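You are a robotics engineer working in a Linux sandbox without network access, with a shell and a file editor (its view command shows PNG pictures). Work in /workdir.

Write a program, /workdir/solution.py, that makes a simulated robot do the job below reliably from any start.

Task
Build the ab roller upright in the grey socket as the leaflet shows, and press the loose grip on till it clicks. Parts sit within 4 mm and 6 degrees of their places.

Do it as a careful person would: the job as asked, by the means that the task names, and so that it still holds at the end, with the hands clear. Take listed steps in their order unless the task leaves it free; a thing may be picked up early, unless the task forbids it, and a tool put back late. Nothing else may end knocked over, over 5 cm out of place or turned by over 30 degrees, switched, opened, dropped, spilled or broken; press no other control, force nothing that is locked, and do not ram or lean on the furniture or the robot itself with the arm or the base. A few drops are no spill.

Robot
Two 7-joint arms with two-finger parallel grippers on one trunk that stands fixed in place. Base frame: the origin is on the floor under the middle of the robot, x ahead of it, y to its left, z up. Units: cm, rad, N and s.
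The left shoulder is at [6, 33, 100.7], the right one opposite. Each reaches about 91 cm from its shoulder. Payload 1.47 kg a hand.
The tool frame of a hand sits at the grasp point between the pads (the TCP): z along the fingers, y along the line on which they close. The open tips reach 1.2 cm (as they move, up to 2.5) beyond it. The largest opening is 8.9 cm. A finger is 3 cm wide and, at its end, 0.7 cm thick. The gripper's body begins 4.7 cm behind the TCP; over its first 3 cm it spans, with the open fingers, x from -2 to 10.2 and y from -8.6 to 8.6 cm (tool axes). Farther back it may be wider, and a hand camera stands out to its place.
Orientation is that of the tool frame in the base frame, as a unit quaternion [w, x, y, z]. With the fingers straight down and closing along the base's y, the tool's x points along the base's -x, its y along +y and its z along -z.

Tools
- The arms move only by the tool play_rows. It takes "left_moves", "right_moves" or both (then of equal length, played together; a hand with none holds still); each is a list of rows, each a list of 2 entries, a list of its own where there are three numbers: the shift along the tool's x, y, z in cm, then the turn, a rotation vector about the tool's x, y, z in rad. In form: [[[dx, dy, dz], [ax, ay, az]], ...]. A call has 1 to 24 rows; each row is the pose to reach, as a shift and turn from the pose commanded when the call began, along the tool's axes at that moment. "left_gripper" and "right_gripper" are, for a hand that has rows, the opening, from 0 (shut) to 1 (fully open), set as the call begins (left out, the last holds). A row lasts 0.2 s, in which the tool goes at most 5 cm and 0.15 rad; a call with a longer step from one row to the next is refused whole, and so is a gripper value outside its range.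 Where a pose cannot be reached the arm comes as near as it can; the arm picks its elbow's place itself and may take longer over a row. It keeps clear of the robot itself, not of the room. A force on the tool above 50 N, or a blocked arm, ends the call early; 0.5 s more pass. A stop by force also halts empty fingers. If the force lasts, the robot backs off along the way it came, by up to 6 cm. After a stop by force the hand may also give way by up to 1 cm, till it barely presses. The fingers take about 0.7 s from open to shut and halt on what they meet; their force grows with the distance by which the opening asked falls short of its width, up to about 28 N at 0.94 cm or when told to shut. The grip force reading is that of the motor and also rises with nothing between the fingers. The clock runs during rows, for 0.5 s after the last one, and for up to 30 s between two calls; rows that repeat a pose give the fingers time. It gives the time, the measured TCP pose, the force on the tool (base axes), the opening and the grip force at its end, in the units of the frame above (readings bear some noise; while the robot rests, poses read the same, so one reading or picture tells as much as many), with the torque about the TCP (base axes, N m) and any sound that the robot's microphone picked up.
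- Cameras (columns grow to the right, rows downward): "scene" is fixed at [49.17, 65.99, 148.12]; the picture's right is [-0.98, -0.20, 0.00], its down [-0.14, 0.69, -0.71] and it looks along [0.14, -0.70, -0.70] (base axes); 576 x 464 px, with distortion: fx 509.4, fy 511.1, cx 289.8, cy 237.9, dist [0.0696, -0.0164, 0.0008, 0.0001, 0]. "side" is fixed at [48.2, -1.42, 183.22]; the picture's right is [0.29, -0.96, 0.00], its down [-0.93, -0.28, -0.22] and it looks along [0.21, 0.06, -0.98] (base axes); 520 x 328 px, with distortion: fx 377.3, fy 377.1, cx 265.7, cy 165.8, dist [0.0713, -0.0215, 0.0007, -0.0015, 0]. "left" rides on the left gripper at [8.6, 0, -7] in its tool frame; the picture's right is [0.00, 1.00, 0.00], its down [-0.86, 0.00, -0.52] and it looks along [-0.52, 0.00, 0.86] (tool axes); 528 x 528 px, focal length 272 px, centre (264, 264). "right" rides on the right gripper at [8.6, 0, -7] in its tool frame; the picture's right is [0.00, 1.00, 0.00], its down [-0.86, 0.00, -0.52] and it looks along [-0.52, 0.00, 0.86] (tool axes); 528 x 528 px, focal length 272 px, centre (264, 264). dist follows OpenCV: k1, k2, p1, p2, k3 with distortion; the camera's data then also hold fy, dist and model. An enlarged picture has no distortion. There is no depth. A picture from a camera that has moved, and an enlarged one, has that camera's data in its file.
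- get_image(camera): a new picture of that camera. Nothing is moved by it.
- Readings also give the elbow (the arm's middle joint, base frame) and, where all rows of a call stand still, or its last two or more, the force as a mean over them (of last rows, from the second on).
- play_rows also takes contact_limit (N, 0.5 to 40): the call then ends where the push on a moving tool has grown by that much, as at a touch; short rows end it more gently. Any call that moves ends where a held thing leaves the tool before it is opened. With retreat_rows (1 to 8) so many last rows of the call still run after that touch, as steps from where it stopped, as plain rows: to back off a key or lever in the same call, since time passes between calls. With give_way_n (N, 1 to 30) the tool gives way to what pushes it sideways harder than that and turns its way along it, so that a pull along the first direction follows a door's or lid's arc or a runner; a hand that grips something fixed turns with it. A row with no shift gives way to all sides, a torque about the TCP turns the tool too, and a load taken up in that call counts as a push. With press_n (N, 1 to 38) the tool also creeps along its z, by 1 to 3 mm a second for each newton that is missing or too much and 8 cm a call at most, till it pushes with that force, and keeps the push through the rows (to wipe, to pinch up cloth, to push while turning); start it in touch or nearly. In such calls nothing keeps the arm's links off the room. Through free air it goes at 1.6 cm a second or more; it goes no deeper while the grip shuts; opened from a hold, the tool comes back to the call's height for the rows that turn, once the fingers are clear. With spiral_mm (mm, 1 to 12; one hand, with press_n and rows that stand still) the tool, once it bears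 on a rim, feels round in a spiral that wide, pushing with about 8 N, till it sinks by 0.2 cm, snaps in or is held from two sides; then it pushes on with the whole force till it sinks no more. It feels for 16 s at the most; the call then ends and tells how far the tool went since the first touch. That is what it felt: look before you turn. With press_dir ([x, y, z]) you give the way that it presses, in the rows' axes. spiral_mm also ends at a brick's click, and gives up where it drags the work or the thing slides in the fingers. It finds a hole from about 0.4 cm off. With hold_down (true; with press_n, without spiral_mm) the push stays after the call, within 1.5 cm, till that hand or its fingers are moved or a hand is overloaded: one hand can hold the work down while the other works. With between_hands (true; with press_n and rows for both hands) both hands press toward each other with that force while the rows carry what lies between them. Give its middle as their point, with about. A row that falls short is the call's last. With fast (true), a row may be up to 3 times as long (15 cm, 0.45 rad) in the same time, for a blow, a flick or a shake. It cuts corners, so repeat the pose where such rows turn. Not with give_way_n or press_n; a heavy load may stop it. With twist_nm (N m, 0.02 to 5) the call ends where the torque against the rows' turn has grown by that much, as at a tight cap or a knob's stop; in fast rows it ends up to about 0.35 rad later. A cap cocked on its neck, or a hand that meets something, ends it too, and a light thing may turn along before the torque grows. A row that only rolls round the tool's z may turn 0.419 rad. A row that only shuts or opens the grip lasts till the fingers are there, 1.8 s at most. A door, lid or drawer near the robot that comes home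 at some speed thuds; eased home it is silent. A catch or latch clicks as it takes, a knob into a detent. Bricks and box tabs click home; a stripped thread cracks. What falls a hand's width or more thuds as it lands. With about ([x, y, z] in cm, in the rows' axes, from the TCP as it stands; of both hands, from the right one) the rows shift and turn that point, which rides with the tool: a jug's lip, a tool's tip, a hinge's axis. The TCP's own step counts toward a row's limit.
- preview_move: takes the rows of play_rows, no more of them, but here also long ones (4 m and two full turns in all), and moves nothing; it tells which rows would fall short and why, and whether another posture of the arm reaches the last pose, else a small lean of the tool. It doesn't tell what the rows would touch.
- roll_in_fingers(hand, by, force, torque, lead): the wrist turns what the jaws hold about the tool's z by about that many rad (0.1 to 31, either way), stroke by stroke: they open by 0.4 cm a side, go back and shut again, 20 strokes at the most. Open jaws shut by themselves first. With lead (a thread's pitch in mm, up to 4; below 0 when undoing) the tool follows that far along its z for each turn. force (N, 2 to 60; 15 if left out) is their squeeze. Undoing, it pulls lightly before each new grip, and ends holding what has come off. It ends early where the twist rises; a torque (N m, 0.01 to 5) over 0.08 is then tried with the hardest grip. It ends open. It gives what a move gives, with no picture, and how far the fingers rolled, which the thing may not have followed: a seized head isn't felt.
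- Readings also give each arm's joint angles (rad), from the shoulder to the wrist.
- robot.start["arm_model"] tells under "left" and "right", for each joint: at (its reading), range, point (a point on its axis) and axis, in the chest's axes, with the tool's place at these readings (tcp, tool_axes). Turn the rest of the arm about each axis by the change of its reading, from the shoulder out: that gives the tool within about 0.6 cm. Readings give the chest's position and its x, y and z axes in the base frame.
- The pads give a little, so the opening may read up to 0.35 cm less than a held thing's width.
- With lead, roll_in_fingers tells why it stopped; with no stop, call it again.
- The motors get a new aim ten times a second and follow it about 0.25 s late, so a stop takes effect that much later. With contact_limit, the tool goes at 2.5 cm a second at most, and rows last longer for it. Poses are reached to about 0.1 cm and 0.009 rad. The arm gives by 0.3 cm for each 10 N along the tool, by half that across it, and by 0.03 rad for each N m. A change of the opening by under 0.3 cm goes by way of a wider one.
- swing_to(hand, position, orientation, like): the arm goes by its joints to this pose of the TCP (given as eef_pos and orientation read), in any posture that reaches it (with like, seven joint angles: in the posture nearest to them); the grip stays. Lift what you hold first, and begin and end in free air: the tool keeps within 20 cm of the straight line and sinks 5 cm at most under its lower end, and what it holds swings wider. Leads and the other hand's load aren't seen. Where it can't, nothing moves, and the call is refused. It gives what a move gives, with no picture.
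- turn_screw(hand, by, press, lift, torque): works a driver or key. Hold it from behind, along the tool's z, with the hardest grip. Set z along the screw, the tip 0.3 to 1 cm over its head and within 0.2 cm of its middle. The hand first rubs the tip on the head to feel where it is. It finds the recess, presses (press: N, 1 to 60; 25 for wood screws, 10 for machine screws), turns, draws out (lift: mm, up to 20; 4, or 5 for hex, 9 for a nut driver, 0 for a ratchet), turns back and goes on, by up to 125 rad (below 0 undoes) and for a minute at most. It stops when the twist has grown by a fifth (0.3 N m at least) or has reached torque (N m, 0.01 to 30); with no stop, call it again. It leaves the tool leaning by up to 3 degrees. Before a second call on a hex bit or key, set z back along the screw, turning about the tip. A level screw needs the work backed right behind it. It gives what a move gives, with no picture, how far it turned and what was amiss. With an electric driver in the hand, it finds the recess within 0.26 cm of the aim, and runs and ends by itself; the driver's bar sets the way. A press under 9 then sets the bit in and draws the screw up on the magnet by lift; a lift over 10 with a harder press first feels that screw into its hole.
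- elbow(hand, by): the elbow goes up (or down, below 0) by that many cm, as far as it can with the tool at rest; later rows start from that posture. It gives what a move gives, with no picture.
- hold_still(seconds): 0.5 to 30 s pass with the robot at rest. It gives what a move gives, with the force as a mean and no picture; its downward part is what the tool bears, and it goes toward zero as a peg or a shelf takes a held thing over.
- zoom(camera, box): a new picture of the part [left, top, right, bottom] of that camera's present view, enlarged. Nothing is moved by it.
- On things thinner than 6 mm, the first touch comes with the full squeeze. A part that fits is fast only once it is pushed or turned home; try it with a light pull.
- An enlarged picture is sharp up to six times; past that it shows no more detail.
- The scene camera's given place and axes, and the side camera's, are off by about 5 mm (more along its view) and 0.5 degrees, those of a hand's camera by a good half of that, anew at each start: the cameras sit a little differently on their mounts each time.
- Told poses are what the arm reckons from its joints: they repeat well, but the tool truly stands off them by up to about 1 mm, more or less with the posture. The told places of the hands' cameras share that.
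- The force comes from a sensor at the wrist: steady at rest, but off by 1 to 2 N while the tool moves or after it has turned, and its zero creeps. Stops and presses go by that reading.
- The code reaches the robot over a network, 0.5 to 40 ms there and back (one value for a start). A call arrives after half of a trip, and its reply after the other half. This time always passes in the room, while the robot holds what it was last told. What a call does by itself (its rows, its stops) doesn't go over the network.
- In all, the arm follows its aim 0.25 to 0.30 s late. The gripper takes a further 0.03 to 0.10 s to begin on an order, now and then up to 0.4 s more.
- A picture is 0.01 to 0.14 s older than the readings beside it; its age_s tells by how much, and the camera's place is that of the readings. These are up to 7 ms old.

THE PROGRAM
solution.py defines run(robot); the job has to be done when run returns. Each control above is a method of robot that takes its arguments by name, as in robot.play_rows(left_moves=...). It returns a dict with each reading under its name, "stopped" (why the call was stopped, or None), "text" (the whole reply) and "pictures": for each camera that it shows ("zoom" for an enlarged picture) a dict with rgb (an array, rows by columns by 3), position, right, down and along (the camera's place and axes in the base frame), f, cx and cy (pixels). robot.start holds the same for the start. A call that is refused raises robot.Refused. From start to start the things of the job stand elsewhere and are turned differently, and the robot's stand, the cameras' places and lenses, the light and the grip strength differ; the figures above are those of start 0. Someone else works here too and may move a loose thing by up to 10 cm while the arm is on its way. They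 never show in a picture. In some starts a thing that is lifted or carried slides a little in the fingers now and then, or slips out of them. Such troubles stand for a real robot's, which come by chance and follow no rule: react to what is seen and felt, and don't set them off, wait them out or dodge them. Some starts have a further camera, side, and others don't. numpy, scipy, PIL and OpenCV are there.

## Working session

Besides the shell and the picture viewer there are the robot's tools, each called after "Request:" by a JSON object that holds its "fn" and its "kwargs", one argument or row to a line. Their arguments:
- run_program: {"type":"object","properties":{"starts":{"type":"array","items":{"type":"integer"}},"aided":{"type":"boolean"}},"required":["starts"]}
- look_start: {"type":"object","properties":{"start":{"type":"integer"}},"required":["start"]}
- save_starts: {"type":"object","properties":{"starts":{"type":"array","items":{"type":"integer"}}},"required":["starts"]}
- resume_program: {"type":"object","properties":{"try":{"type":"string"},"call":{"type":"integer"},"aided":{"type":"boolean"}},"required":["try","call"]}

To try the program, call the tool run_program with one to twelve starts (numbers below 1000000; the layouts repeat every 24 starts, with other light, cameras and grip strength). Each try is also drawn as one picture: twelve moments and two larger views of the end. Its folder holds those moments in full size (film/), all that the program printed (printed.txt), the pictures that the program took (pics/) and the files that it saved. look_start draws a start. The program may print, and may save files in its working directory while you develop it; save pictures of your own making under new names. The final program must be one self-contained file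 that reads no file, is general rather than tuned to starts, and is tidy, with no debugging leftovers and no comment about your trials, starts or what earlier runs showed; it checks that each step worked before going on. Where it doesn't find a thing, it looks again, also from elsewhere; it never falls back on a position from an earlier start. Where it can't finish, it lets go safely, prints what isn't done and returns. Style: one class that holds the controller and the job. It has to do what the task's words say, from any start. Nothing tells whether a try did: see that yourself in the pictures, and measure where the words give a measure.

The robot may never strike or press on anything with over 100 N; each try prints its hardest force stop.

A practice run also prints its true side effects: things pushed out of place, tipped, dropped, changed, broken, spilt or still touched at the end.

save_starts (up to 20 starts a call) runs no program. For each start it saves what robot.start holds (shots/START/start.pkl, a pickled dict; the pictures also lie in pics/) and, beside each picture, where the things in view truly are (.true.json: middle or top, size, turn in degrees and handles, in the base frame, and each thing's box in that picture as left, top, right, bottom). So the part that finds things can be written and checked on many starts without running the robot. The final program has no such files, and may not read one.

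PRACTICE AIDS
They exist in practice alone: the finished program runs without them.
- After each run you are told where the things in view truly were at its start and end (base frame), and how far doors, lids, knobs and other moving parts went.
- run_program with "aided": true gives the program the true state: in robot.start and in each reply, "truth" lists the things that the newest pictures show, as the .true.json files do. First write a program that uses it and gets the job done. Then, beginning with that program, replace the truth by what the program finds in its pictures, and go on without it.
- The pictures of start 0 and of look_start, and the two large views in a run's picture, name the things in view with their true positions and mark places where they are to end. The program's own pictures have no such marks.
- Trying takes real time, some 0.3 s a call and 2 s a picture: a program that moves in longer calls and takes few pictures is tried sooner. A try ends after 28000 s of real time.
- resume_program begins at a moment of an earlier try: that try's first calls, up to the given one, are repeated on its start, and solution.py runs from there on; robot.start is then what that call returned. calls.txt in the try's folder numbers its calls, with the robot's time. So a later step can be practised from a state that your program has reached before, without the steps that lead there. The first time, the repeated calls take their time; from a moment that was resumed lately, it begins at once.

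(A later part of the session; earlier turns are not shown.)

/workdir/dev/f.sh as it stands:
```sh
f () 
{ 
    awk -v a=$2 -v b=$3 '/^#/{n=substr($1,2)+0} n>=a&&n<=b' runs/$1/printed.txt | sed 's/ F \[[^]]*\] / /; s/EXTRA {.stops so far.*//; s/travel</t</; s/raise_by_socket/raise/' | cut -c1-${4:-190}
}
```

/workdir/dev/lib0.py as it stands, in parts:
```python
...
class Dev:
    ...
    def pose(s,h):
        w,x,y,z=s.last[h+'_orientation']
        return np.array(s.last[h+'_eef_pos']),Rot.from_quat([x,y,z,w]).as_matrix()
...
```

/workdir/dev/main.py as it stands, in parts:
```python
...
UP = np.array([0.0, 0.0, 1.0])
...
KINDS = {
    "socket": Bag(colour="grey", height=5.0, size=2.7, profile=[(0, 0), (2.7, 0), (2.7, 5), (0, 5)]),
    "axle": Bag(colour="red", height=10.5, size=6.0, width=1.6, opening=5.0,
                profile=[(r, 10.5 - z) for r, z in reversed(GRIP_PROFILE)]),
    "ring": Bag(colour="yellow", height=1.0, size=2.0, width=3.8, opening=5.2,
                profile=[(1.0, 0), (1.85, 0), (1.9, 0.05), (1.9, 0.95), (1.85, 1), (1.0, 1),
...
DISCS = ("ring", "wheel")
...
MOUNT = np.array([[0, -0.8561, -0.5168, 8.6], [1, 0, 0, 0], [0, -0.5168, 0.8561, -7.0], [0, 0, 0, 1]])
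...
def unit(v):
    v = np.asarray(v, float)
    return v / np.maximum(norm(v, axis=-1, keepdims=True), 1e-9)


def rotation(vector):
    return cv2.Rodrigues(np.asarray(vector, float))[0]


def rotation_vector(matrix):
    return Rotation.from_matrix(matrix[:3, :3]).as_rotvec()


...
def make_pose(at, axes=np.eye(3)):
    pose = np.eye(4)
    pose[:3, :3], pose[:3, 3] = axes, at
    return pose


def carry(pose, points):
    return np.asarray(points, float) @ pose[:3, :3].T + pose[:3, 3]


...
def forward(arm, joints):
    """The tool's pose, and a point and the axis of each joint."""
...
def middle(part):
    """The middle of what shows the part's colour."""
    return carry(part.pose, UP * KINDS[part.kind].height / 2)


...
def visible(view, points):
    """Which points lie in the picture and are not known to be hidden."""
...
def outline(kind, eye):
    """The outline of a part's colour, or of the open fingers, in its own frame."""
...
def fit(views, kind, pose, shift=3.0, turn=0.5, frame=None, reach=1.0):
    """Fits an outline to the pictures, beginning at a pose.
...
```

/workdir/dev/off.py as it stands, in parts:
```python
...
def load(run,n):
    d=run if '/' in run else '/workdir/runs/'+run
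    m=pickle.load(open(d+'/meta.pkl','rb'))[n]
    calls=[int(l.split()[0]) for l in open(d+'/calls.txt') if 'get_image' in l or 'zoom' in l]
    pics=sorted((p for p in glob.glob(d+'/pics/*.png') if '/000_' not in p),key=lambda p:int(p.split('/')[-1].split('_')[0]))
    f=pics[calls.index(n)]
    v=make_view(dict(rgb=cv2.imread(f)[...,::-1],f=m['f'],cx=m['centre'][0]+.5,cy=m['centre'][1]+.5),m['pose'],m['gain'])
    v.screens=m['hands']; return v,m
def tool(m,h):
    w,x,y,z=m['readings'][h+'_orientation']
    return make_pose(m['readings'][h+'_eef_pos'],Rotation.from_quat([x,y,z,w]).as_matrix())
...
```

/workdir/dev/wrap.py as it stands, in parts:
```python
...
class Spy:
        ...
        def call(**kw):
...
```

```bash
cd /workdir; python dev/sum.py 036; . dev/f.sh; f 036_start1203 1 175 230 | grep -v 'swing<'
```

```text
036_start1200 | #75 axle thread STOP in row 10 (left) | T:wheel is not seen to sit well in the fingers. | #161 wheel put_down STOP in row 16 (right) | Done
      max|j3,j5,j7| [0.4 0.5 1.1] unwinds 3 [('1.0', '[1]'), ('-1.5', '[1, -2]')]
036_start1203 | #76 axle thread STOP in row 14 (left) | #141 ring thread STOP in row 14 (left) | #143 ring thread STOP in row 9 (left) c | #148 ring thread STOP in row 5 (left) c | #150 ring thread STOP in row 11 (left) | T:ring does not go in. | #190 ring put_down STOP in row 23 (left) | !! makeshift left cost 5.8 lean 0.60 out [0. 0. 1.] at [ 53.9 -22.5  74.5] | #260 ring put_down STOP in row 19 (left) | !! makeshift right cost 1.9 lean 0.90 out [0. 0. 1.] at [ 54.3 -30.3  74.7] | #306 ring put_down STOP in row 14 (right) | #363 ring thread STOP in row 14 (right) | #365 ring thread STOP in row 8 (right) | T:ring does not go in. | #413 ring put_down STOP in row 23 (right) | T:right hand did not arrive (stopped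 in row 6 (right hand): the arm was blocked (forearm on somethi | !! makeshift right cost 8.0 lean 0.60 out [0. 0. 1.] at [ 70.5 -45.3  74.4] | !! makeshift right cost 7.8 lean 0.60 out [0. 0. 1.] at [ 70.4 -45.   74.5] | #522 ring slid [ 0.2 -0.6  0.9] tilt 21 in put_down | !! makeshift right cost 8.0 lean 0.60 out [0. 0. 1.] at [ 71.4 -44.   74.4]
      max|j3,j5,j7| [0.3 2.  2.6] unwinds 1 []
#3 9.5 t<calibrate<prepare l [59.97, 33.06, 102.92] J [0.2, -0.2, -0.2, 2.3, 0.1, 0.3, -0.2] w 8.88 0.1   
   fit calibrate fingers pic - [-0.03  0.18 -0.24] sup 0.93
#5 11.6 t<calibrate<prepare r [60.01, -33.1, 103.07] J [0.2, -0.2, -0.2, 2.3, 0.1, 0.3, -0.2] w 8.88 0.1   
   fit calibrate fingers pic - [-0.32  0.06  0.44] sup 0.93
#9 14.3 t<go_home<find_socket r [43.99, -28.88, 106.93] J [0.1, -0.8, 0.0, 2.7, 0.0, 0.6, 0.0] w 8.88 0.1   
   fit find_socket socket pic 16 [70.92 -6.   77.99] z [-0.   0.  57.3] yaw -90 sup 0.98
   fit find_socket socket pic 17 [71.08 -5.94 78.  ] z [-0.    0.01 57.3 ] yaw -90 sup 0.95
   fit find_socket socket pic 30 [71.08 -6.14 78.04] z [ 0.  -0.  57.3] yaw -90 sup 1.00
   fit find_socket socket pic 31 [71.09 -6.18 77.97] z [-0.   0.  57.3] yaw -90 sup 1.00
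===== axle 0
   survey ring [ 53.97 -22.02  74.5 ] 1.00; grip [ 54.79 -42.45  79.12] 1.00; axle [55.42 22.74 76.96] 0.99; wheel [72.99 20.77 75.5 ] 0.98; ring [ 54.28 -29.69  74.5 ] 0.98; wheel [ 73.98 -26.39  75.5 ] 0.97
#40 45.0 t<aim_camera<measure l [49.81, 23.87, 92.48] J [0.2, -0.2, 0.0, 2.5, 0.0, 0.5, -0.0] w 8.88 0.0   
   fit measure axle pic 44 [56.16 15.09 77.46] z [  6.07 -56.98   0.06] yaw -83 sup 0.97 err [-0.04 -0.01 -0.04] tilt 90 yaw 6.0
   measured axle [56.16 15.09 77.46] z [  6.07 -56.98   0.06] yaw -83 sup 0.97 err [-0.04 -0.01 -0.04] tilt 90 yaw 6.0
   plan left cost 1.1 lean 1.15 out [0. 0. 1.] at [55.3 22.8 77.5]
#45 50.1 set_fingers<t<take l [44.97, 24.94, 87.54] J [0.3, -0.2, -0.1, 3.0, 0.0, -0.4, -0.0] w 5.01 0.1   
   fit take axle pic 53 [56.19 15.17 77.46] z [  6.01 -56.98   0.06] yaw -84 sup 0.99 err [-0.01  0.07 -0.04] tilt 90 yaw 6.0
#54 60.5 take l [56.12, 14.71, 78.08] J [0.5, 0.6, -0.0, 1.7, -0.4, 1.1, -0.8] w 5.01 0.1   
#55 62.2 set_fingers<take l [56.13, 14.71, 78.1] J [0.5, 0.6, -0.0, 1.7, -0.4, 1.1, -0.8] w 1.56 28.0   
#56 63.9 take l [56.24, 14.78, 83.13] J [0.5, 0.5, -0.0, 1.7, -0.4, 1.2, -0.8] w 1.56 28.2 IN [-0.   0.   0.7] tilt 90  
   fit see_held axle pic 69 [69.97  5.95 97.12] z [ 0.12 -0.15 57.3 ] yaw -22 sup 0.97 err [ 0.47 -0.05  0.02] tilt 0 yaw -18.0
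#70 82.0 t<aim_camera<watch r [61.5, -21.24, 88.34] J [0.3, 0.5, -0.1, 2.5, -0.0, -1.0, 0.0] w 8.88 0.0 IN [-0.1  0.   0.8] tilt 0  
#71 84.2 t<bring l [70.07, -5.53, 97.47] J [0.6, 0.6, 0.0, 1.8, 0.1, -0.5, -0.1] w 1.56 27.9 IN [-0.1 -0.   0.7] tilt 0  
   fit see_held axle pic 72 [70.95 -5.92 97.14] z [-0.44  0.24 57.3 ] yaw -30 sup 1.00 err [ 0.35 -0.12  0.04] tilt 0 yaw -26.0
#73 85.9 thread l [70.2, -5.55, 94.79] J [0.5, 0.7, 0.0, 1.8, 0.1, -0.5, -0.1] w 1.56 27.7 IN [-0.1 -0.   0.7] tilt 0  
   fit see_held axle pic 74 [71.06 -5.93 94.39] z [ 0.4  -0.02 57.3 ] yaw -30 sup 0.98 err [ 0.36 -0.13 -0.01] tilt 0 yaw -26.0
#75 87.0 thread l [70.19, -5.52, 94.52] J [0.5, 0.7, 0.0, 1.8, 0.1, -0.5, -0.1] w 1.56 28.4 IN [-0.1 -0.   0.7] tilt 0  
#76 90.2 thread l [70.29, -5.58, 92.75] J [0.6, 0.7, 0.0, 1.8, 0.1, -0.5, -0.1] w 1.56 27.6 IN [-0.1  0.   0.7] tilt 1 STOP in row 14 (left hand): touch; the  
#77 95.6 ease_down<thread l [70.25, -5.69, 91.99] J [0.5, 0.7, 0.0, 1.8, 0.1, -0.5, -0.1] w 1.56 28.0 IN [-0.1  0.   0.7] tilt 1  
#78 96.9 thread l [70.21, -5.61, 91.51] J [0.5, 0.7, 0.0, 1.8, 0.1, -0.5, -0.1] w 1.56 28.1 IN [-0.1  0.   0.7] tilt 2  
#79 98.4 lower l [70.2, -5.57, 89.5] J [0.5, 0.8, 0.0, 1.8, 0.1, -0.6, -0.1] w 1.56 27.7 IN [-0.1  0.   0.7] tilt 2  
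#80 100.5 lower l [70.22, -5.57, 88.94] J [0.5, 0.8, 0.0, 1.8, 0.1, -0.6, -0.1] w 1.56 27.9 IN [-0.1  0.   0.7] tilt 2  
#81 102.2 set_fingers<let_go l [70.24, -5.57, 88.76] J [0.5, 0.8, 0.0, 1.8, 0.1, -0.6, -0.1] w 4.97 0.1 IN [ 0.1 -0.   0.9] tilt 0  
#82 104.8 let_go l [64.13, -2.1, 91.51] J [0.5, 0.6, 0.0, 2.1, 0.1, -0.7, -0.1] w 4.97 0.1   
===== axle 0
#87 112.2 set_fingers<t<aim_camera l [64.13, -2.08, 91.55] J [0.5, 0.6, 0.0, 2.1, 0.1, -0.7, -0.1] w 8.84 0.0   
#88 113.9 t<aim_camera<find_built_in l [57.16, 2.35, 87.29] J [0.5, 0.6, 0.1, 2.4, 0.0, -1.0, -0.0] w 8.84 0.0   
   fit find_built_in axle pic 89 [71.04 -5.97 88.57] z [-0.3  -0.14 57.3 ] yaw -90 sup 0.97 err [0.04 0.03 0.07] tilt 0 yaw -25.0
   sits axle [-0.01  0.02  0.02] slant 0.3 spin 0.0 sup 0.97 []
===== ring 1
   survey ring [ 54.19 -29.75  74.5 ] 1.00; grip [ 54.72 -42.49  79.11] 1.00; ring [ 53.87 -22.1   74.5 ] 0.99; wheel [72.95 20.76 75.5 ] 0.98; wheel [ 73.84 -26.5   75.5 ] 0.96
   fit fit_disc ring pic 105 [ 53.88 -22.46  74.5 ] z [-0.   0.  57.3] yaw 0 sup 0.12 err [ 0.08 -0.16 -0.  ] tilt 0 yaw -73.0
   fit fit_disc ring pic 105 [ 53.88 -22.55  74.63] z [ 0.19 16.21 54.96] yaw 0 sup 0.40 err [ 0.08 -0.25  0.13] tilt 0 yaw -73.0
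   fit fit_disc ring pic 105 [ 53.9  -22.46  74.28] z [-5.36 -0.45 57.05] yaw -0 sup 0.17 err [ 0.1  -0.16 -0.22] tilt 0 yaw -73.0
   fit fit_disc ring pic 105 [ 53.88 -22.54  74.64] z [ 0.97 16.   55.01] yaw 6 sup 0.39 err [ 0.08 -0.24  0.14] tilt 0 yaw -73.0
   fit fit_disc ring pic 105 [ 53.88 -22.54  74.65] z [ 0.83 16.34 54.92] yaw 4 sup 0.42 err [ 0.08 -0.24  0.15] tilt 0 yaw -73.0
   fit fit_disc ring pic 105 [ 53.88 -22.55  74.63] z [ 0.19 16.49 54.88] yaw -0 sup 0.43 err [ 0.08 -0.25  0.13] tilt 0 yaw -73.0
   fit fit_disc ring pic 105 [ 53.9  -22.57  74.58] z [-2.02 17.43 54.55] yaw -2 sup 0.43 err [ 0.1  -0.27  0.08] tilt 0 yaw -73.0
   fit fit_disc ring pic 105 [ 53.88 -22.5   74.38] z [-12.78 -20.53  51.95] yaw -0 sup 0.46 err [ 0.08 -0.2  -0.12] tilt 0 yaw -73.0
   fit fit_disc ring pic 105 [ 53.88 -22.5   74.33] z [ -8.32 -21.52  52.45] yaw -7 sup 0.44 err [ 0.08 -0.2  -0.17] tilt 0 yaw -73.0
   fit fit_disc ring pic 105 [ 53.89 -22.49  74.37] z [-3.13  6.7  56.82] yaw 4 sup 0.18 err [ 0.09 -0.19 -0.13] tilt 0 yaw -73.0
   fit fit_disc ring pic 105 [ 53.87 -22.55  74.67] z [ 1.5  16.61 54.82] yaw 10 sup 0.42 err [ 0.07 -0.25  0.17] tilt 0 yaw -73.0
   fit fit_disc ring pic 105 [ 53.88 -22.55  74.63] z [-0.17 17.01 54.72] yaw -1 sup 0.42 err [ 0.08 -0.25  0.13] tilt 0 yaw -73.0
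   fit fit_disc ring pic 105 [ 53.89 -22.55  74.57] z [-1.89 16.87 54.73] yaw -7 sup 0.39 err [ 0.09 -0.25  0.07] tilt 0 yaw -73.0
   fit fit_disc ring pic 105 [ 53.85 -22.53  74.59] z [-19.22 -20.72  49.85] yaw 2 sup 0.44 err [ 0.05 -0.23  0.09] tilt 0 yaw -73.0
   fit fit_disc ring pic 105 [ 53.88 -22.5   74.37] z [ -9.28 -22.27  51.97] yaw -10 sup 0.48 err [ 0.08 -0.2  -0.13] tilt 0 yaw -73.0
   fit fit_disc ring pic 105 [ 53.9  -22.5   74.16] z [ 13.   -17.95  52.84] yaw -14 sup 0.42 err [ 0.1  -0.2  -0.34] tilt 0 yaw -73.0
   fit fit_disc ring pic 105 [ 53.9  -22.71  76.83] z [40.18 27.52 30.19] yaw -15 sup 0.06 err [ 0.1  -0.41  2.33] tilt 0 yaw -73.0
   fit fit_disc ring pic 105 [ 53.88 -22.55  74.63] z [ 0.08 17.45 54.58] yaw -2 sup 0.39 err [ 0.08 -0.25  0.13] tilt 0 yaw -73.0
   fit fit_disc ring pic 105 [ 54.13 -22.7   74.35] z [-15.86   6.69  54.65] yaw -3 sup 0.37 err [ 0.33 -0.4  -0.15] tilt 0 yaw -73.0
   fit fit_disc ring pic 105 [ 53.85 -22.55  74.64] z [-18.84 -22.31  49.3 ] yaw 9 sup 0.49 err [ 0.05 -0.25  0.14] tilt 0 yaw -73.0
   measured ring [ 53.85 -22.55  74.64] z [-18.84 -22.31  49.3 ] yaw 9 sup 0.49 err [ 0.05 -0.25  0.14] tilt 0 yaw -73.0
   plan left cost 4.2 lean 1.03 out [0. 0. 1.] at [ 53.9 -22.5  74.6]
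#110 140.2 set_fingers<t<take l [44.06, 28.94, 107.03] J [0.1, -0.8, 0.0, 2.7, 0.0, 0.6, 0.0] w 5.16 0.1   
#120 151.9 t<take l [53.62, -22.71, 80.25] J [0.7, 1.2, 0.1, 0.7, 0.4, 1.2, -1.7] w 5.16 0.0   
   fit take ring pic 121 [ 53.88 -22.22  74.64] z [-18.85 -22.31  49.3 ] yaw 9 sup 1.00 err [0.08 0.08 0.14] tilt 0 yaw -73.0
#122 154.3 take l [53.74, -22.36, 76.99] J [0.7, 1.2, 0.1, 0.7, 0.4, 1.2, -1.7] w 5.16 0.1   
#123 155.8 set_fingers<take l [53.74, -22.36, 76.98] J [0.7, 1.2, 0.1, 0.7, 0.4, 1.2, -1.7] w 3.8 28.3   
#124 157.5 take l [53.72, -22.39, 81.89] J [0.7, 1.2, 0.1, 0.7, 0.4, 1.2, -1.7] w 3.8 28.2 IN [-1.2 -0.   2.2] tilt 0  
   fit see_held ring pic 134 [ 69.71   6.02 105.51] z [ 0.05  0.1  57.3 ] yaw 118 sup 0.87 err [0.01 0.02 0.01] tilt 31 yaw 35.0
   fit see_held ring pic 137 [ 71.11  -5.85 105.63] z [-0.07 -0.1  57.3 ] yaw 111 sup 0.83 err [0.01 0.05 0.03] tilt 30 yaw 28.0
   fit see_held ring pic 137 [ 71.11  -5.86 105.58] z [-0.08 -0.11 57.3 ] yaw 111 sup 0.82 err [ 0.01  0.04 -0.02] tilt 30 yaw 28.0
   fit see_held ring pic 137 [ 71.12  -5.86 105.53] z [-0.09 -0.12 57.3 ] yaw 111 sup 0.86 err [ 0.02  0.04 -0.07] tilt 30 yaw 28.0
#138 174.2 thread l [70.08, -5.45, 105.19] J [0.5, 0.4, 0.0, 1.7, -0.1, -0.1, 0.1] w 3.8 28.0 IN [-1.2  0.   2.2] tilt 31  
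   fit see_held ring pic 139 [ 71.1   -6.07 103.01] z [-0.07 -0.1  57.3 ] yaw 111 sup 0.95 err [-0.    0.03  0.01] tilt 31 yaw 28.0
#140 175.1 thread l [70.02, -5.29, 104.83] J [0.5, 0.4, 0.0, 1.8, -0.1, -0.1, 0.1] w 3.8 28.1 IN [-1.2 -0.   2.2] tilt 31  
#141 178.5 thread l [70.03, -5.29, 103.49] J [0.5, 0.5, 0.0, 1.8, -0.1, -0.1, 0.1] w 3.8 27.8 IN [-1.2 -0.   2.2] tilt 31 STOP in row 14 (left hand): touch; the  
#142 183.8 ease_down<thread l [70.19, -5.54, 103.46] J [0.5, 0.5, 0.0, 1.8, -0.1, -0.1, 0.0] w 3.8 27.5 IN [-1.2  0.   2.1] tilt 31  
#143 186.1 thread l [70.18, -5.39, 103.47] J [0.5, 0.5, 0.0, 1.8, -0.1, -0.1, 0.1] w 3.8 27.6 IN [-1.3  0.1  2.2] tilt 32 STOP in row 9 (left hand): touch; the c 
#144 188.0 thread l [70.24, -5.45, 106.38] J [0.5, 0.4, 0.0, 1.7, -0.1, -0.1, 0.1] w 3.8 28.4 IN [-1.3  0.   2.2] tilt 32  
#145 189.3 thread l [70.05, -5.26, 105.14] J [0.5, 0.4, 0.0, 1.8, -0.1, -0.1, 0.1] w 3.8 27.8 IN [-1.2  0.   2.2] tilt 31  
   fit see_held ring pic 146 [ 71.07  -5.88 102.97] z [-0.16  0.18 57.3 ] yaw 111 sup 0.92 err [-0.03  0.02 -0.03] tilt 31 yaw 28.0
#147 190.4 thread l [70.11, -5.34, 104.95] J [0.5, 0.4, 0.0, 1.7, -0.1, -0.1, 0.1] w 3.8 27.7 IN [-1.3  0.1  2.2] tilt 30  
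#148 192.0 thread l [70.06, -5.36, 104.73] J [0.5, 0.4, 0.0, 1.7, -0.1, -0.1, 0.1] w 3.8 27.8 IN [-1.3  0.   2.2] tilt 30 STOP in row 5 (left hand): touch; the c 
#149 197.3 ease_down<thread l [70.16, -5.48, 103.95] J [0.5, 0.5, 0.0, 1.8, -0.1, -0.1, 0.1] w 3.8 27.8 IN [-1.2 -0.   2.2] tilt 30  
#150 200.0 thread l [70.16, -5.43, 103.53] J [0.5, 0.5, 0.0, 1.8, -0.1, -0.1, 0.1] w 3.8 28.2 IN [-1.3  0.   2.2] tilt 31 STOP in row 11 (left hand): touch; the  
#151 201.9 thread l [70.13, -5.43, 106.46] J [0.5, 0.4, 0.0, 1.7, -0.1, -0.0, 0.1] w 3.8 28.0 IN [-1.2  0.   2.2] tilt 31  
#152 203.3 thread l [70.43, -5.31, 105.16] J [0.5, 0.4, 0.0, 1.7, -0.1, -0.1, 0.0] w 3.8 28.0 IN [-1.2 -0.   2.2] tilt 30  
   fit see_held ring pic 153 [ 71.44  -5.91 102.99] z [-0.02 -0.29 57.3 ] yaw 110 sup 0.86 err [-0.06 -0.01 -0.01] tilt 30 yaw 27.0
#154 204.5 thread l [70.35, -5.35, 104.85] J [0.5, 0.5, 0.0, 1.7, -0.1, -0.1, 0.0] w 3.8 28.1 IN [-1.2  0.   2.2] tilt 31  
#155 207.6 thread l [70.33, -5.35, 103.51] J [0.5, 0.5, 0.0, 1.8, -0.1, -0.1, 0.1] w 3.8 27.8 IN [-1.2  0.   2.2] tilt 31 STOP in row 13 (left hand): touch; the  
#156 213.0 ease_down<thread l [70.48, -5.49, 103.49] J [0.5, 0.5, 0.0, 1.7, -0.1, -0.1, 0.1] w 3.8 28.1 IN [-1.3 -0.   2.1] tilt 31  
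#157 215.2 thread l [70.31, -5.47, 103.45] J [0.5, 0.5, 0.0, 1.8, -0.1, -0.1, 0.1] w 3.8 28.0 IN [-1.2 -0.   2.2] tilt 31 STOP in row 9 (left hand): touch; the c 
#158 217.2 thread l [70.36, -5.46, 106.43] J [0.5, 0.4, 0.0, 1.7, -0.1, -0.1, 0.0] w 3.8 27.9 IN [-1.2  0.   2.1] tilt 31  
#159 218.5 thread l [70.04, -5.04, 105.11] J [0.5, 0.4, 0.0, 1.8, -0.1, -0.1, 0.0] w 3.8 27.8 IN [-1.2  0.   2.2] tilt 30  
   fit see_held ring pic 160 [ 71.04  -5.66 102.92] z [ 0.08  0.06 57.3 ] yaw 110 sup 0.88 err [-0.06  0.04  0.02] tilt 30 yaw 27.0
#161 219.5 thread l [70.16, -5.01, 104.93] J [0.5, 0.4, 0.0, 1.8, -0.1, -0.1, 0.0] w 3.8 27.7 IN [-1.2 -0.   2.1] tilt 30  
#162 222.8 thread l [70.07, -5.09, 103.49] J [0.5, 0.5, 0.0, 1.8, -0.1, -0.1, 0.0] w 3.8 28.0 IN [-1.3 -0.   2.2] tilt 31 STOP in row 14 (left hand): touch; the  
#163 228.1 ease_down<thread l [70.16, -5.15, 103.46] J [0.5, 0.5, 0.0, 1.8, -0.1, -0.1, 0.0] w 3.8 28.2 IN [-1.2  0.   2.2] tilt 30  
#164 230.4 thread l [70.21, -5.32, 103.43] J [0.5, 0.5, 0.0, 1.8, -0.1, -0.1, 0.0] w 3.8 28.2 IN [-1.2  0.   2.2] tilt 31 STOP in row 9 (left hand): touch; the c 
#165 232.3 thread l [70.19, -5.32, 106.45] J [0.5, 0.4, 0.0, 1.7, -0.1, -0.1, 0.0] w 3.8 28.1 IN [-1.2  0.   2.2] tilt 31  
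#166 233.6 thread l [69.8, -5.3, 105.17] J [0.5, 0.4, 0.0, 1.8, -0.1, -0.1, 0.0] w 3.8 27.5 IN [-1.2  0.   2.1] tilt 29  
   fit see_held ring pic 167 [ 70.8   -5.91 102.98] z [ 0.03 -0.15 57.3 ] yaw 110 sup 0.88 err [ 0.   -0.01 -0.02] tilt 29 yaw 27.0
#168 234.7 thread l [69.78, -5.28, 104.85] J [0.5, 0.4, 0.0, 1.8, -0.1, -0.1, 0.0] w 3.8 27.6 IN [-1.3  0.   2.2] tilt 29  
#169 238.2 thread l [69.8, -5.39, 103.49] J [0.5, 0.5, -0.0, 1.8, -0.1, -0.1, 0.1] w 3.8 28.3 IN [-1.2 -0.   2.2] tilt 30 STOP in row 15 (left hand): touch; the  
#170 243.5 ease_down<thread l [69.85, -5.47, 103.45] J [0.5, 0.5, -0.0, 1.8, -0.1, -0.1, 0.1] w 3.8 27.5 IN [-1.2  0.   2.2] tilt 30  
#171 245.8 thread l [69.9, -5.51, 103.46] J [0.6, 0.5, -0.0, 1.8, -0.1, -0.1, 0.1] w 3.8 27.6 IN [-1.2  0.   2.1] tilt 29 STOP in row 9 (left hand): touch; the c 
#172 247.7 thread l [69.73, -5.52, 106.29] J [0.5, 0.4, 0.0, 1.7, -0.1, -0.0, 0.1] w 3.76 28.2 IN [-1.2  0.   2.2] tilt 28  
#173 249.1 thread l [70.12, -5.64, 105.23] J [0.5, 0.4, -0.0, 1.7, -0.1, -0.1, 0.1] w 3.76 27.6 IN [-1.2  0.   2.2] tilt 29  
   fit see_held ring pic 174 [ 71.13  -6.25 103.03] z [-0.02  0.04 57.3 ] yaw 111 sup 1.00 err [-0.07  0.05  0.03] tilt 29 yaw 27.0
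#175 250.3 thread l [70.06, -5.64, 104.91] J [0.5, 0.4, 0.0, 1.7, -0.1, -0.1, 0.0] w 3.76 28.2 IN [-1.2  0.   2.2] tilt 29  
```

View /workdir/runs/036_start1203/film.png

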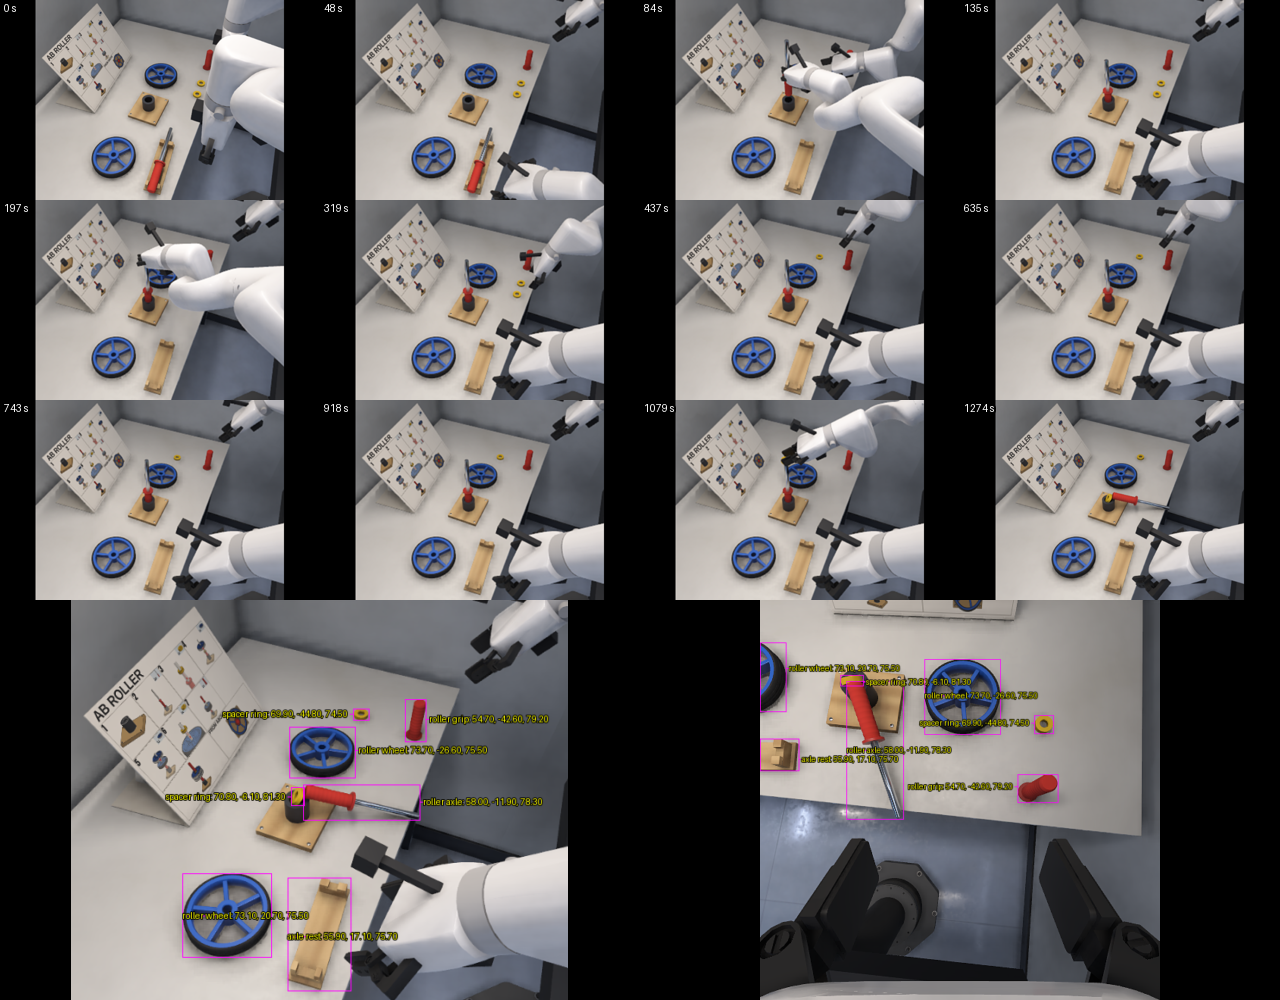

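```bash
cd /workdir; export PYTHONPATH=dev:$PYTHONPATH; cat > dev/resid.py <<'E'
"""per picture: direction error (mrad) of flat discs against the truth"""
from off import *
def obs(run,hand,upto=10**9):
    M=pickle.load(open(f'/workdir/runs/{run}/meta.pkl','rb'))
    calls={int(l.split()[0]):l.split()[3] for l in open(f'/workdir/runs/{run}/calls.txt')}
    for n,m in M.items():
        if m['hand']!=hand or n>upto: continue
        v,_=load(run,n)
        for t in m['truth']:
            kind=t['name'].split()[-1]
            if kind not in DISCS or t['tilt']>0 or t['centre'][2]>75.6: continue
            P=make_pose(np.array(t['centre'])-UP*KINDS[kind].height/2)
            e=carry(P,outline(kind,carry(inv(P),v.eye))[0])
            if visible(v,e).mean()<0.95: continue
            q=fit([v],kind,P,(2,2,2),1e-4,reach=0.8)
            if q.support<0.9: continue
            yield Bag(n=n,v=v,m=m,kind=kind,true=np.array(t['centre']),seen=middle(q),prev=calls[n-1],call=calls[n])
if __name__=='__main__':
    for o in obs(sys.argv[1],sys.argv[2],int(sys.argv[3])):
        a,b=carry(inv(o.v.pose),o.true),carry(inv(o.v.pose),o.seen)
        T=tool(o.m,sys.argv[2])
        print(o.n,o.call[:4],o.prev[:5],o.kind,'uv',(a[:2]/a[2]).round(2),'d',a[2].round(0),'err mrad',((b[:2]/b[2]-a[:2]/a[2])*1e3).round(0),'scale',(b[2]/a[2]).round(3),'J',np.round(o.m['readings'][sys.argv[2]+'_joint angles'],1),'mv',(rotation_vector(inv(T@MOUNT)@o.v.pose)*1e3).round(0))
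E
python -B dev/resid.py 036_start1203 right 460
```

```text
8 get_ get_i ring uv [-0.31  0.32] d 38.0 err mrad [ 0. -3.] scale 1.021 J [ 0.2 -0.2 -0.2  2.3  0.1  0.3 -0.2] mv [ 0. -0. -1.]
8 get_ get_i wheel uv [-0.13 -0.19] d 39.0 err mrad [ 5. -3.] scale 0.994 J [ 0.2 -0.2 -0.2  2.3  0.1  0.3 -0.2] mv [ 0. -0. -1.]
8 get_ get_i ring uv [-0.1   0.33] d 38.0 err mrad [-0. -1.] scale 1.016 J [ 0.2 -0.2 -0.2  2.3  0.1  0.3 -0.2] mv [ 0. -0. -1.]
30 get_ swing ring uv [0.4  0.74] d 26.0 err mrad [1. 1.] scale 1.023 J [ 0.4  0.5  0.   1.8 -0.   0.5  0. ] mv [ 0. -0. -1.]
39 get_ get_i ring uv [-0.13 -0.06] d 43.0 err mrad [-6. -5.] scale 1.019 J [ 0.1 -0.8  0.   2.7 -0.   0.6  0. ] mv [ 0. -0. -1.]
39 get_ get_i wheel uv [ 0.02 -0.49] d 45.0 err mrad [-4. -6.] scale 0.988 J [ 0.1 -0.8  0.   2.7 -0.   0.6  0. ] mv [ 0. -0. -1.]
39 get_ get_i ring uv [ 0.05 -0.05] d 43.0 err mrad [-7. -3.] scale 1.019 J [ 0.1 -0.8  0.   2.7 -0.   0.6  0. ] mv [ 0. -0. -1.]
97 get_ get_i ring uv [-0.13 -0.06] d 43.0 err mrad [-4. -2.] scale 1.017 J [ 0.1 -0.8 -0.   2.7 -0.   0.6  0. ] mv [ 0. -0. -1.]
97 get_ get_i wheel uv [ 0.02 -0.49] d 45.0 err mrad [-2. -3.] scale 0.991 J [ 0.1 -0.8 -0.   2.7 -0.   0.6  0. ] mv [ 0. -0. -1.]
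97 get_ get_i ring uv [ 0.05 -0.06] d 43.0 err mrad [-6. -1.] scale 1.016 J [ 0.1 -0.8 -0.   2.7 -0.   0.6  0. ] mv [ 0. -0. -1.]
102 get_ swing ring uv [ 0.  -0.2] d 20.0 err mrad [ 9. -2.] scale 1.008 J [ 0.2 -0.1  0.   2.6  0.   0.3  0. ] mv [ 0. -0. -1.]
102 get_ swing ring uv [ 0.37 -0.14] d 20.0 err mrad [5. 3.] scale 1.013 J [ 0.2 -0.1  0.   2.6  0.   0.3  0. ] mv [ 0. -0. -1.]
105 zoom swing ring uv [-0.01 -0.21] d 18.0 err mrad [24. -3.] scale 1.001 J [ 0.2  0.2  0.   3.  -0.  -0.8  0. ] mv [ 0. -0. -1.]
222 get_ get_i ring uv [-0.13 -0.07] d 43.0 err mrad [-6. -5.] scale 1.019 J [ 0.1 -0.8 -0.   2.7 -0.   0.6  0. ] mv [ 0. -0. -1.]
222 get_ get_i wheel uv [ 0.02 -0.5 ] d 45.0 err mrad [-3. -5.] scale 0.989 J [ 0.1 -0.8 -0.   2.7 -0.   0.6  0. ] mv [ 0. -0. -1.]
222 get_ get_i ring uv [ 0.05 -0.06] d 43.0 err mrad [-6. -2.] scale 1.017 J [ 0.1 -0.8 -0.   2.7 -0.   0.6  0. ] mv [ 0. -0. -1.]
227 get_ swing ring uv [ 0.01 -0.2 ] d 20.0 err mrad [ 6. -6.] scale 1.006 J [ 0.2 -0.1  0.   2.6  0.   0.3 -0. ] mv [ 0. -0. -1.]
227 get_ swing ring uv [ 0.38 -0.13] d 20.0 err mrad [4. 2.] scale 1.011 J [ 0.2 -0.1  0.   2.6  0.   0.3 -0. ] mv [ 0. -0. -1.]
230 zoom swing ring uv [-0.01 -0.21] d 18.0 err mrad [22. -7.] scale 1.003 J [ 0.2  0.2 -0.   3.  -0.  -0.8  0. ] mv [ 0. -0. -1.]
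270 get_ get_i wheel uv [ 0.01 -0.5 ] d 45.0 err mrad [-2. -5.] scale 0.989 J [ 0.1 -0.8  0.   2.7 -0.   0.6  0. ] mv [ 0. -0. -1.]
270 get_ get_i ring uv [ 0.04 -0.06] d 43.0 err mrad [-6. -2.] scale 1.013 J [ 0.1 -0.8  0.   2.7 -0.   0.6  0. ] mv [ 0. -0. -1.]
275 get_ swing ring uv [ 0.01 -0.21] d 20.0 err mrad [ 5. -0.] scale 1.007 J [ 0.1 -0.1 -0.   2.7  0.   0.3 -0. ] mv [ 0. -0. -1.]
278 zoom swing ring uv [-0.01 -0.21] d 18.0 err mrad [21. -2.] scale 1.002 J [ 0.1  0.2 -0.1  3.  -0.  -0.8  0. ] mv [ 0. -0. -1.]
290 zoom play_ ring uv [-0.02  0.21] d 16.0 err mrad [6. 6.] scale 1.0 J [-0.2  0.3  0.1  2.2  0.8  0.7 -2.2] mv [ 0. -0. -1.]
317 get_ get_i wheel uv [ 0.01 -0.5 ] d 45.0 err mrad [-1. -5.] scale 0.989 J [ 0.1 -0.8  0.   2.7  0.   0.6  0. ] mv [ 0. -0. -1.]
317 get_ get_i ring uv [ 0.41 -0.38] d 45.0 err mrad [-1. -2.] scale 1.03 J [ 0.1 -0.8  0.   2.7  0.   0.6  0. ] mv [ 0. -0. -1.]
323 get_ swing ring uv [ 0.01 -0.21] d 20.0 err mrad [11. -2.] scale 1.008 J [-0.2  0.4 -0.   2.   0.   0.4 -0. ] mv [ 0. -0. -1.]
325 zoom play_ ring uv [-0.01 -0.21] d 22.0 err mrad [20. -3.] scale 1.003 J [-0.2  0.3  0.   2.5  0.  -0.4 -0. ] mv [ 0. -0. -1.]
339 zoom swing ring uv [-0.    0.23] d 15.0 err mrad [5. 4.] scale 1.0 J [-0.4  1.1  0.1  0.8  0.4  1.5 -2.1] mv [ 0. -0. -1.]
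442 get_ get_i wheel uv [ 0.01 -0.5 ] d 45.0 err mrad [-4. -4.] scale 0.99 J [ 0.1 -0.8  0.   2.7 -0.   0.6  0. ] mv [ 0. -0. -1.]
442 get_ get_i ring uv [ 0.41 -0.38] d 45.0 err mrad [-5. -2.] scale 1.034 J [ 0.1 -0.8  0.   2.7 -0.   0.6  0. ] mv [ 0. -0. -1.]
448 get_ swing ring uv [ 0.01 -0.21] d 20.0 err mrad [10. -3.] scale 1.007 J [-0.2  0.4 -0.   2.   0.   0.4 -0. ] mv [ 0. -0. -1.]
450 zoom play_ ring uv [-0.01 -0.21] d 22.0 err mrad [19. -2.] scale 1.002 J [-0.2  0.3  0.   2.5  0.  -0.4 -0. ] mv [ 0. -0. -1.]
```

```bash
cd /workdir; export PYTHONPATH=dev:$PYTHONPATH; cat > dev/kincal.py <<'E'
from resid import *
import os
from scipy.optimize import least_squares
def arm_of(hand):
    s=pickle.load(open('/workdir/shots/0/start.pkl','rb')); model=s['arm_model'][hand]
    return Bag(base=s["chest position"], at=np.array(model["at"]),point=np.array(model["point"]), axis=unit(model["axis"]),range=np.array(model["range"]),tool=make_pose(model["tcp"], np.array(model["tool_axes"]).T))
def data(run,hand):
    f=f'/tmp/obs_{run}_{hand}.pkl'
    if not os.path.exists(f):
        O=[Bag(n=o.n,pose=o.v.pose,true=o.true,seen=o.seen,kind=o.kind,J=np.array(o.m['readings'][hand+'_joint angles']),T=tool(o.m,hand),call=o.call) for o in obs(run,hand)]
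        pickle.dump(O,open(f,'wb'))
    return pickle.load(open(f,'rb'))
def res(x,O,arm):
    r=[]
    for o in O:
        D=inv(forward(arm,o.J)[0])@forward(arm,o.J+x[:7])[0]
        C=o.T@D@inv(o.T)@o.pose@make_pose(x[7:10],rotation(x[10:13]))
        a,b=carry(inv(C),o.true),carry(inv(o.pose),o.seen)
        r.append((b[:2]/b[2]-a[:2]/a[2])*a[2])
    return np.array(r)
if __name__=='__main__':
    run,hand=sys.argv[1:3]; O=data(run,hand); arm=arm_of(hand)
    for sj in (1e-6,0.002,0.01):
        s=least_squares(lambda x:np.r_[res(x,O,arm).ravel()/0.05,x/np.r_[[sj]*7,[.2]*3,[.008]*3]],np.zeros(13))
        print(sj,'joints mrad',s.x[:7]*1e3,'cam',s.x[7:10],s.x[10:]*1e3,'rms',res(s.x,O,arm).std(0),'before',np.sqrt((res(0*s.x,O,arm)**2).mean(0)))
    for o,r,r0 in list(zip(O,res(s.x,O,arm),res(0*s.x,O,arm)))[:34]: print(o.n,o.call[:4],r0,r,(forward(arm,o.J+s.x[:7])[0]-forward(arm,o.J)[0])[:3,3])
E
python -B dev/kincal.py 036_start1203 right
```

```text
1e-06 joints mrad [ 0.  0.  0.  0. -0.  0. -0.] cam [-0.44 -0.05  0.11] [-3.87 13.48 -3.29] rms [0.15 0.05] before [0.23 0.12]
0.002 joints mrad [-0.73 -0.1   4.26  0.64 -7.19  0.04  0.12] cam [ 0.03 -0.05  0.07] [-2.81 -1.61  0.84] rms [0.04 0.04] before [0.23 0.12]
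0.01 joints mrad [-1.35 -0.48  4.85  1.01 -7.48 -0.1   1.65] cam [ 0.04 -0.05  0.07] [-2.82 -2.03 -0.67] rms [0.04 0.04] before [0.23 0.12]
8 get_ [ 0.02 -0.12] [0.04 0.03] [-0.03  0.18 -0.02]
8 get_ [ 0.19 -0.13] [0.05 0.03] [-0.03  0.18 -0.02]
8 get_ [-0.02 -0.05] [-0.02  0.05] [-0.03  0.18 -0.02]
30 get_ [0.03 0.02] [-0.02 -0.01] [-0.11  0.16 -0.01]
39 get_ [-0.26 -0.2 ] [-0.04 -0.06] [-0.02  0.03 -0.04]
39 get_ [-0.18 -0.27] [-0.05 -0.08] [-0.02  0.03 -0.04]
39 get_ [-0.29 -0.12] [-0.09 -0.02] [-0.02  0.03 -0.04]
97 get_ [-0.2 -0.1] [0.03 0.04] [-0.02  0.04 -0.03]
97 get_ [-0.08 -0.13] [0.03 0.06] [-0.02  0.04 -0.03]
97 get_ [-0.25 -0.02] [-0.05  0.08] [-0.02  0.04 -0.03]
102 get_ [ 0.17 -0.04] [0.03 0.03] [-0.07  0.14 -0.02]
102 get_ [0.1  0.06] [-0.06  0.05] [-0.07  0.14 -0.02]
105 zoom [ 0.44 -0.06] [ 0.02 -0.  ] [-0.11  0.31 -0.01]
222 get_ [-0.26 -0.2 ] [-0.03 -0.06] [-0.02  0.03 -0.04]
222 get_ [-0.13 -0.21] [-0.01 -0.02] [-0.02  0.03 -0.04]
222 get_ [-0.26 -0.07] [-0.06  0.03] [-0.02  0.03 -0.04]
227 get_ [ 0.13 -0.12] [-0.01 -0.06] [-0.07  0.14 -0.02]
227 get_ [0.09 0.03] [-0.07  0.03] [-0.07  0.14 -0.02]
230 zoom [ 0.4  -0.12] [-0.02 -0.06] [-0.11  0.31 -0.01]
270 get_ [-0.1  -0.21] [ 0.03 -0.02] [-0.02  0.03 -0.04]
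270 get_ [-0.26 -0.08] [-0.06  0.03] [-0.02  0.03 -0.04]
275 get_ [ 0.1  -0.01] [-0.04  0.05] [-0.05  0.14 -0.02]
278 zoom [ 0.38 -0.04] [-0.04  0.03] [-0.06  0.32 -0.01]
290 zoom [0.1 0.1] [ 0.01 -0.04] [-0.09  0.14 -0.03]
317 get_ [-0.07 -0.24] [ 0.06 -0.04] [-0.02  0.03 -0.04]
317 get_ [-0.07 -0.08] [ 0.07 -0.03] [-0.02  0.03 -0.04]
323 get_ [ 0.22 -0.04] [0.01 0.02] [ 0.    0.2  -0.02]
325 zoom [ 0.44 -0.07] [ 0.02 -0.  ] [ 0.03  0.33 -0.01]
339 zoom [0.08 0.06] [0.04 0.05] [-0.05  0.   -0.02]
442 get_ [-0.18 -0.19] [-0.05  0.01] [-0.02  0.03 -0.04]
442 get_ [-0.21 -0.09] [-0.07 -0.05] [-0.02  0.03 -0.04]
448 get_ [ 0.21 -0.07] [ 0.01 -0.01] [ 0.    0.19 -0.02]
450 zoom [ 0.41 -0.05] [-0.01  0.02] [ 0.03  0.33 -0.01]
464 zoom [-0.02 -0.  ] [ 0.01 -0.01] [0.   0.03 0.  ]
```

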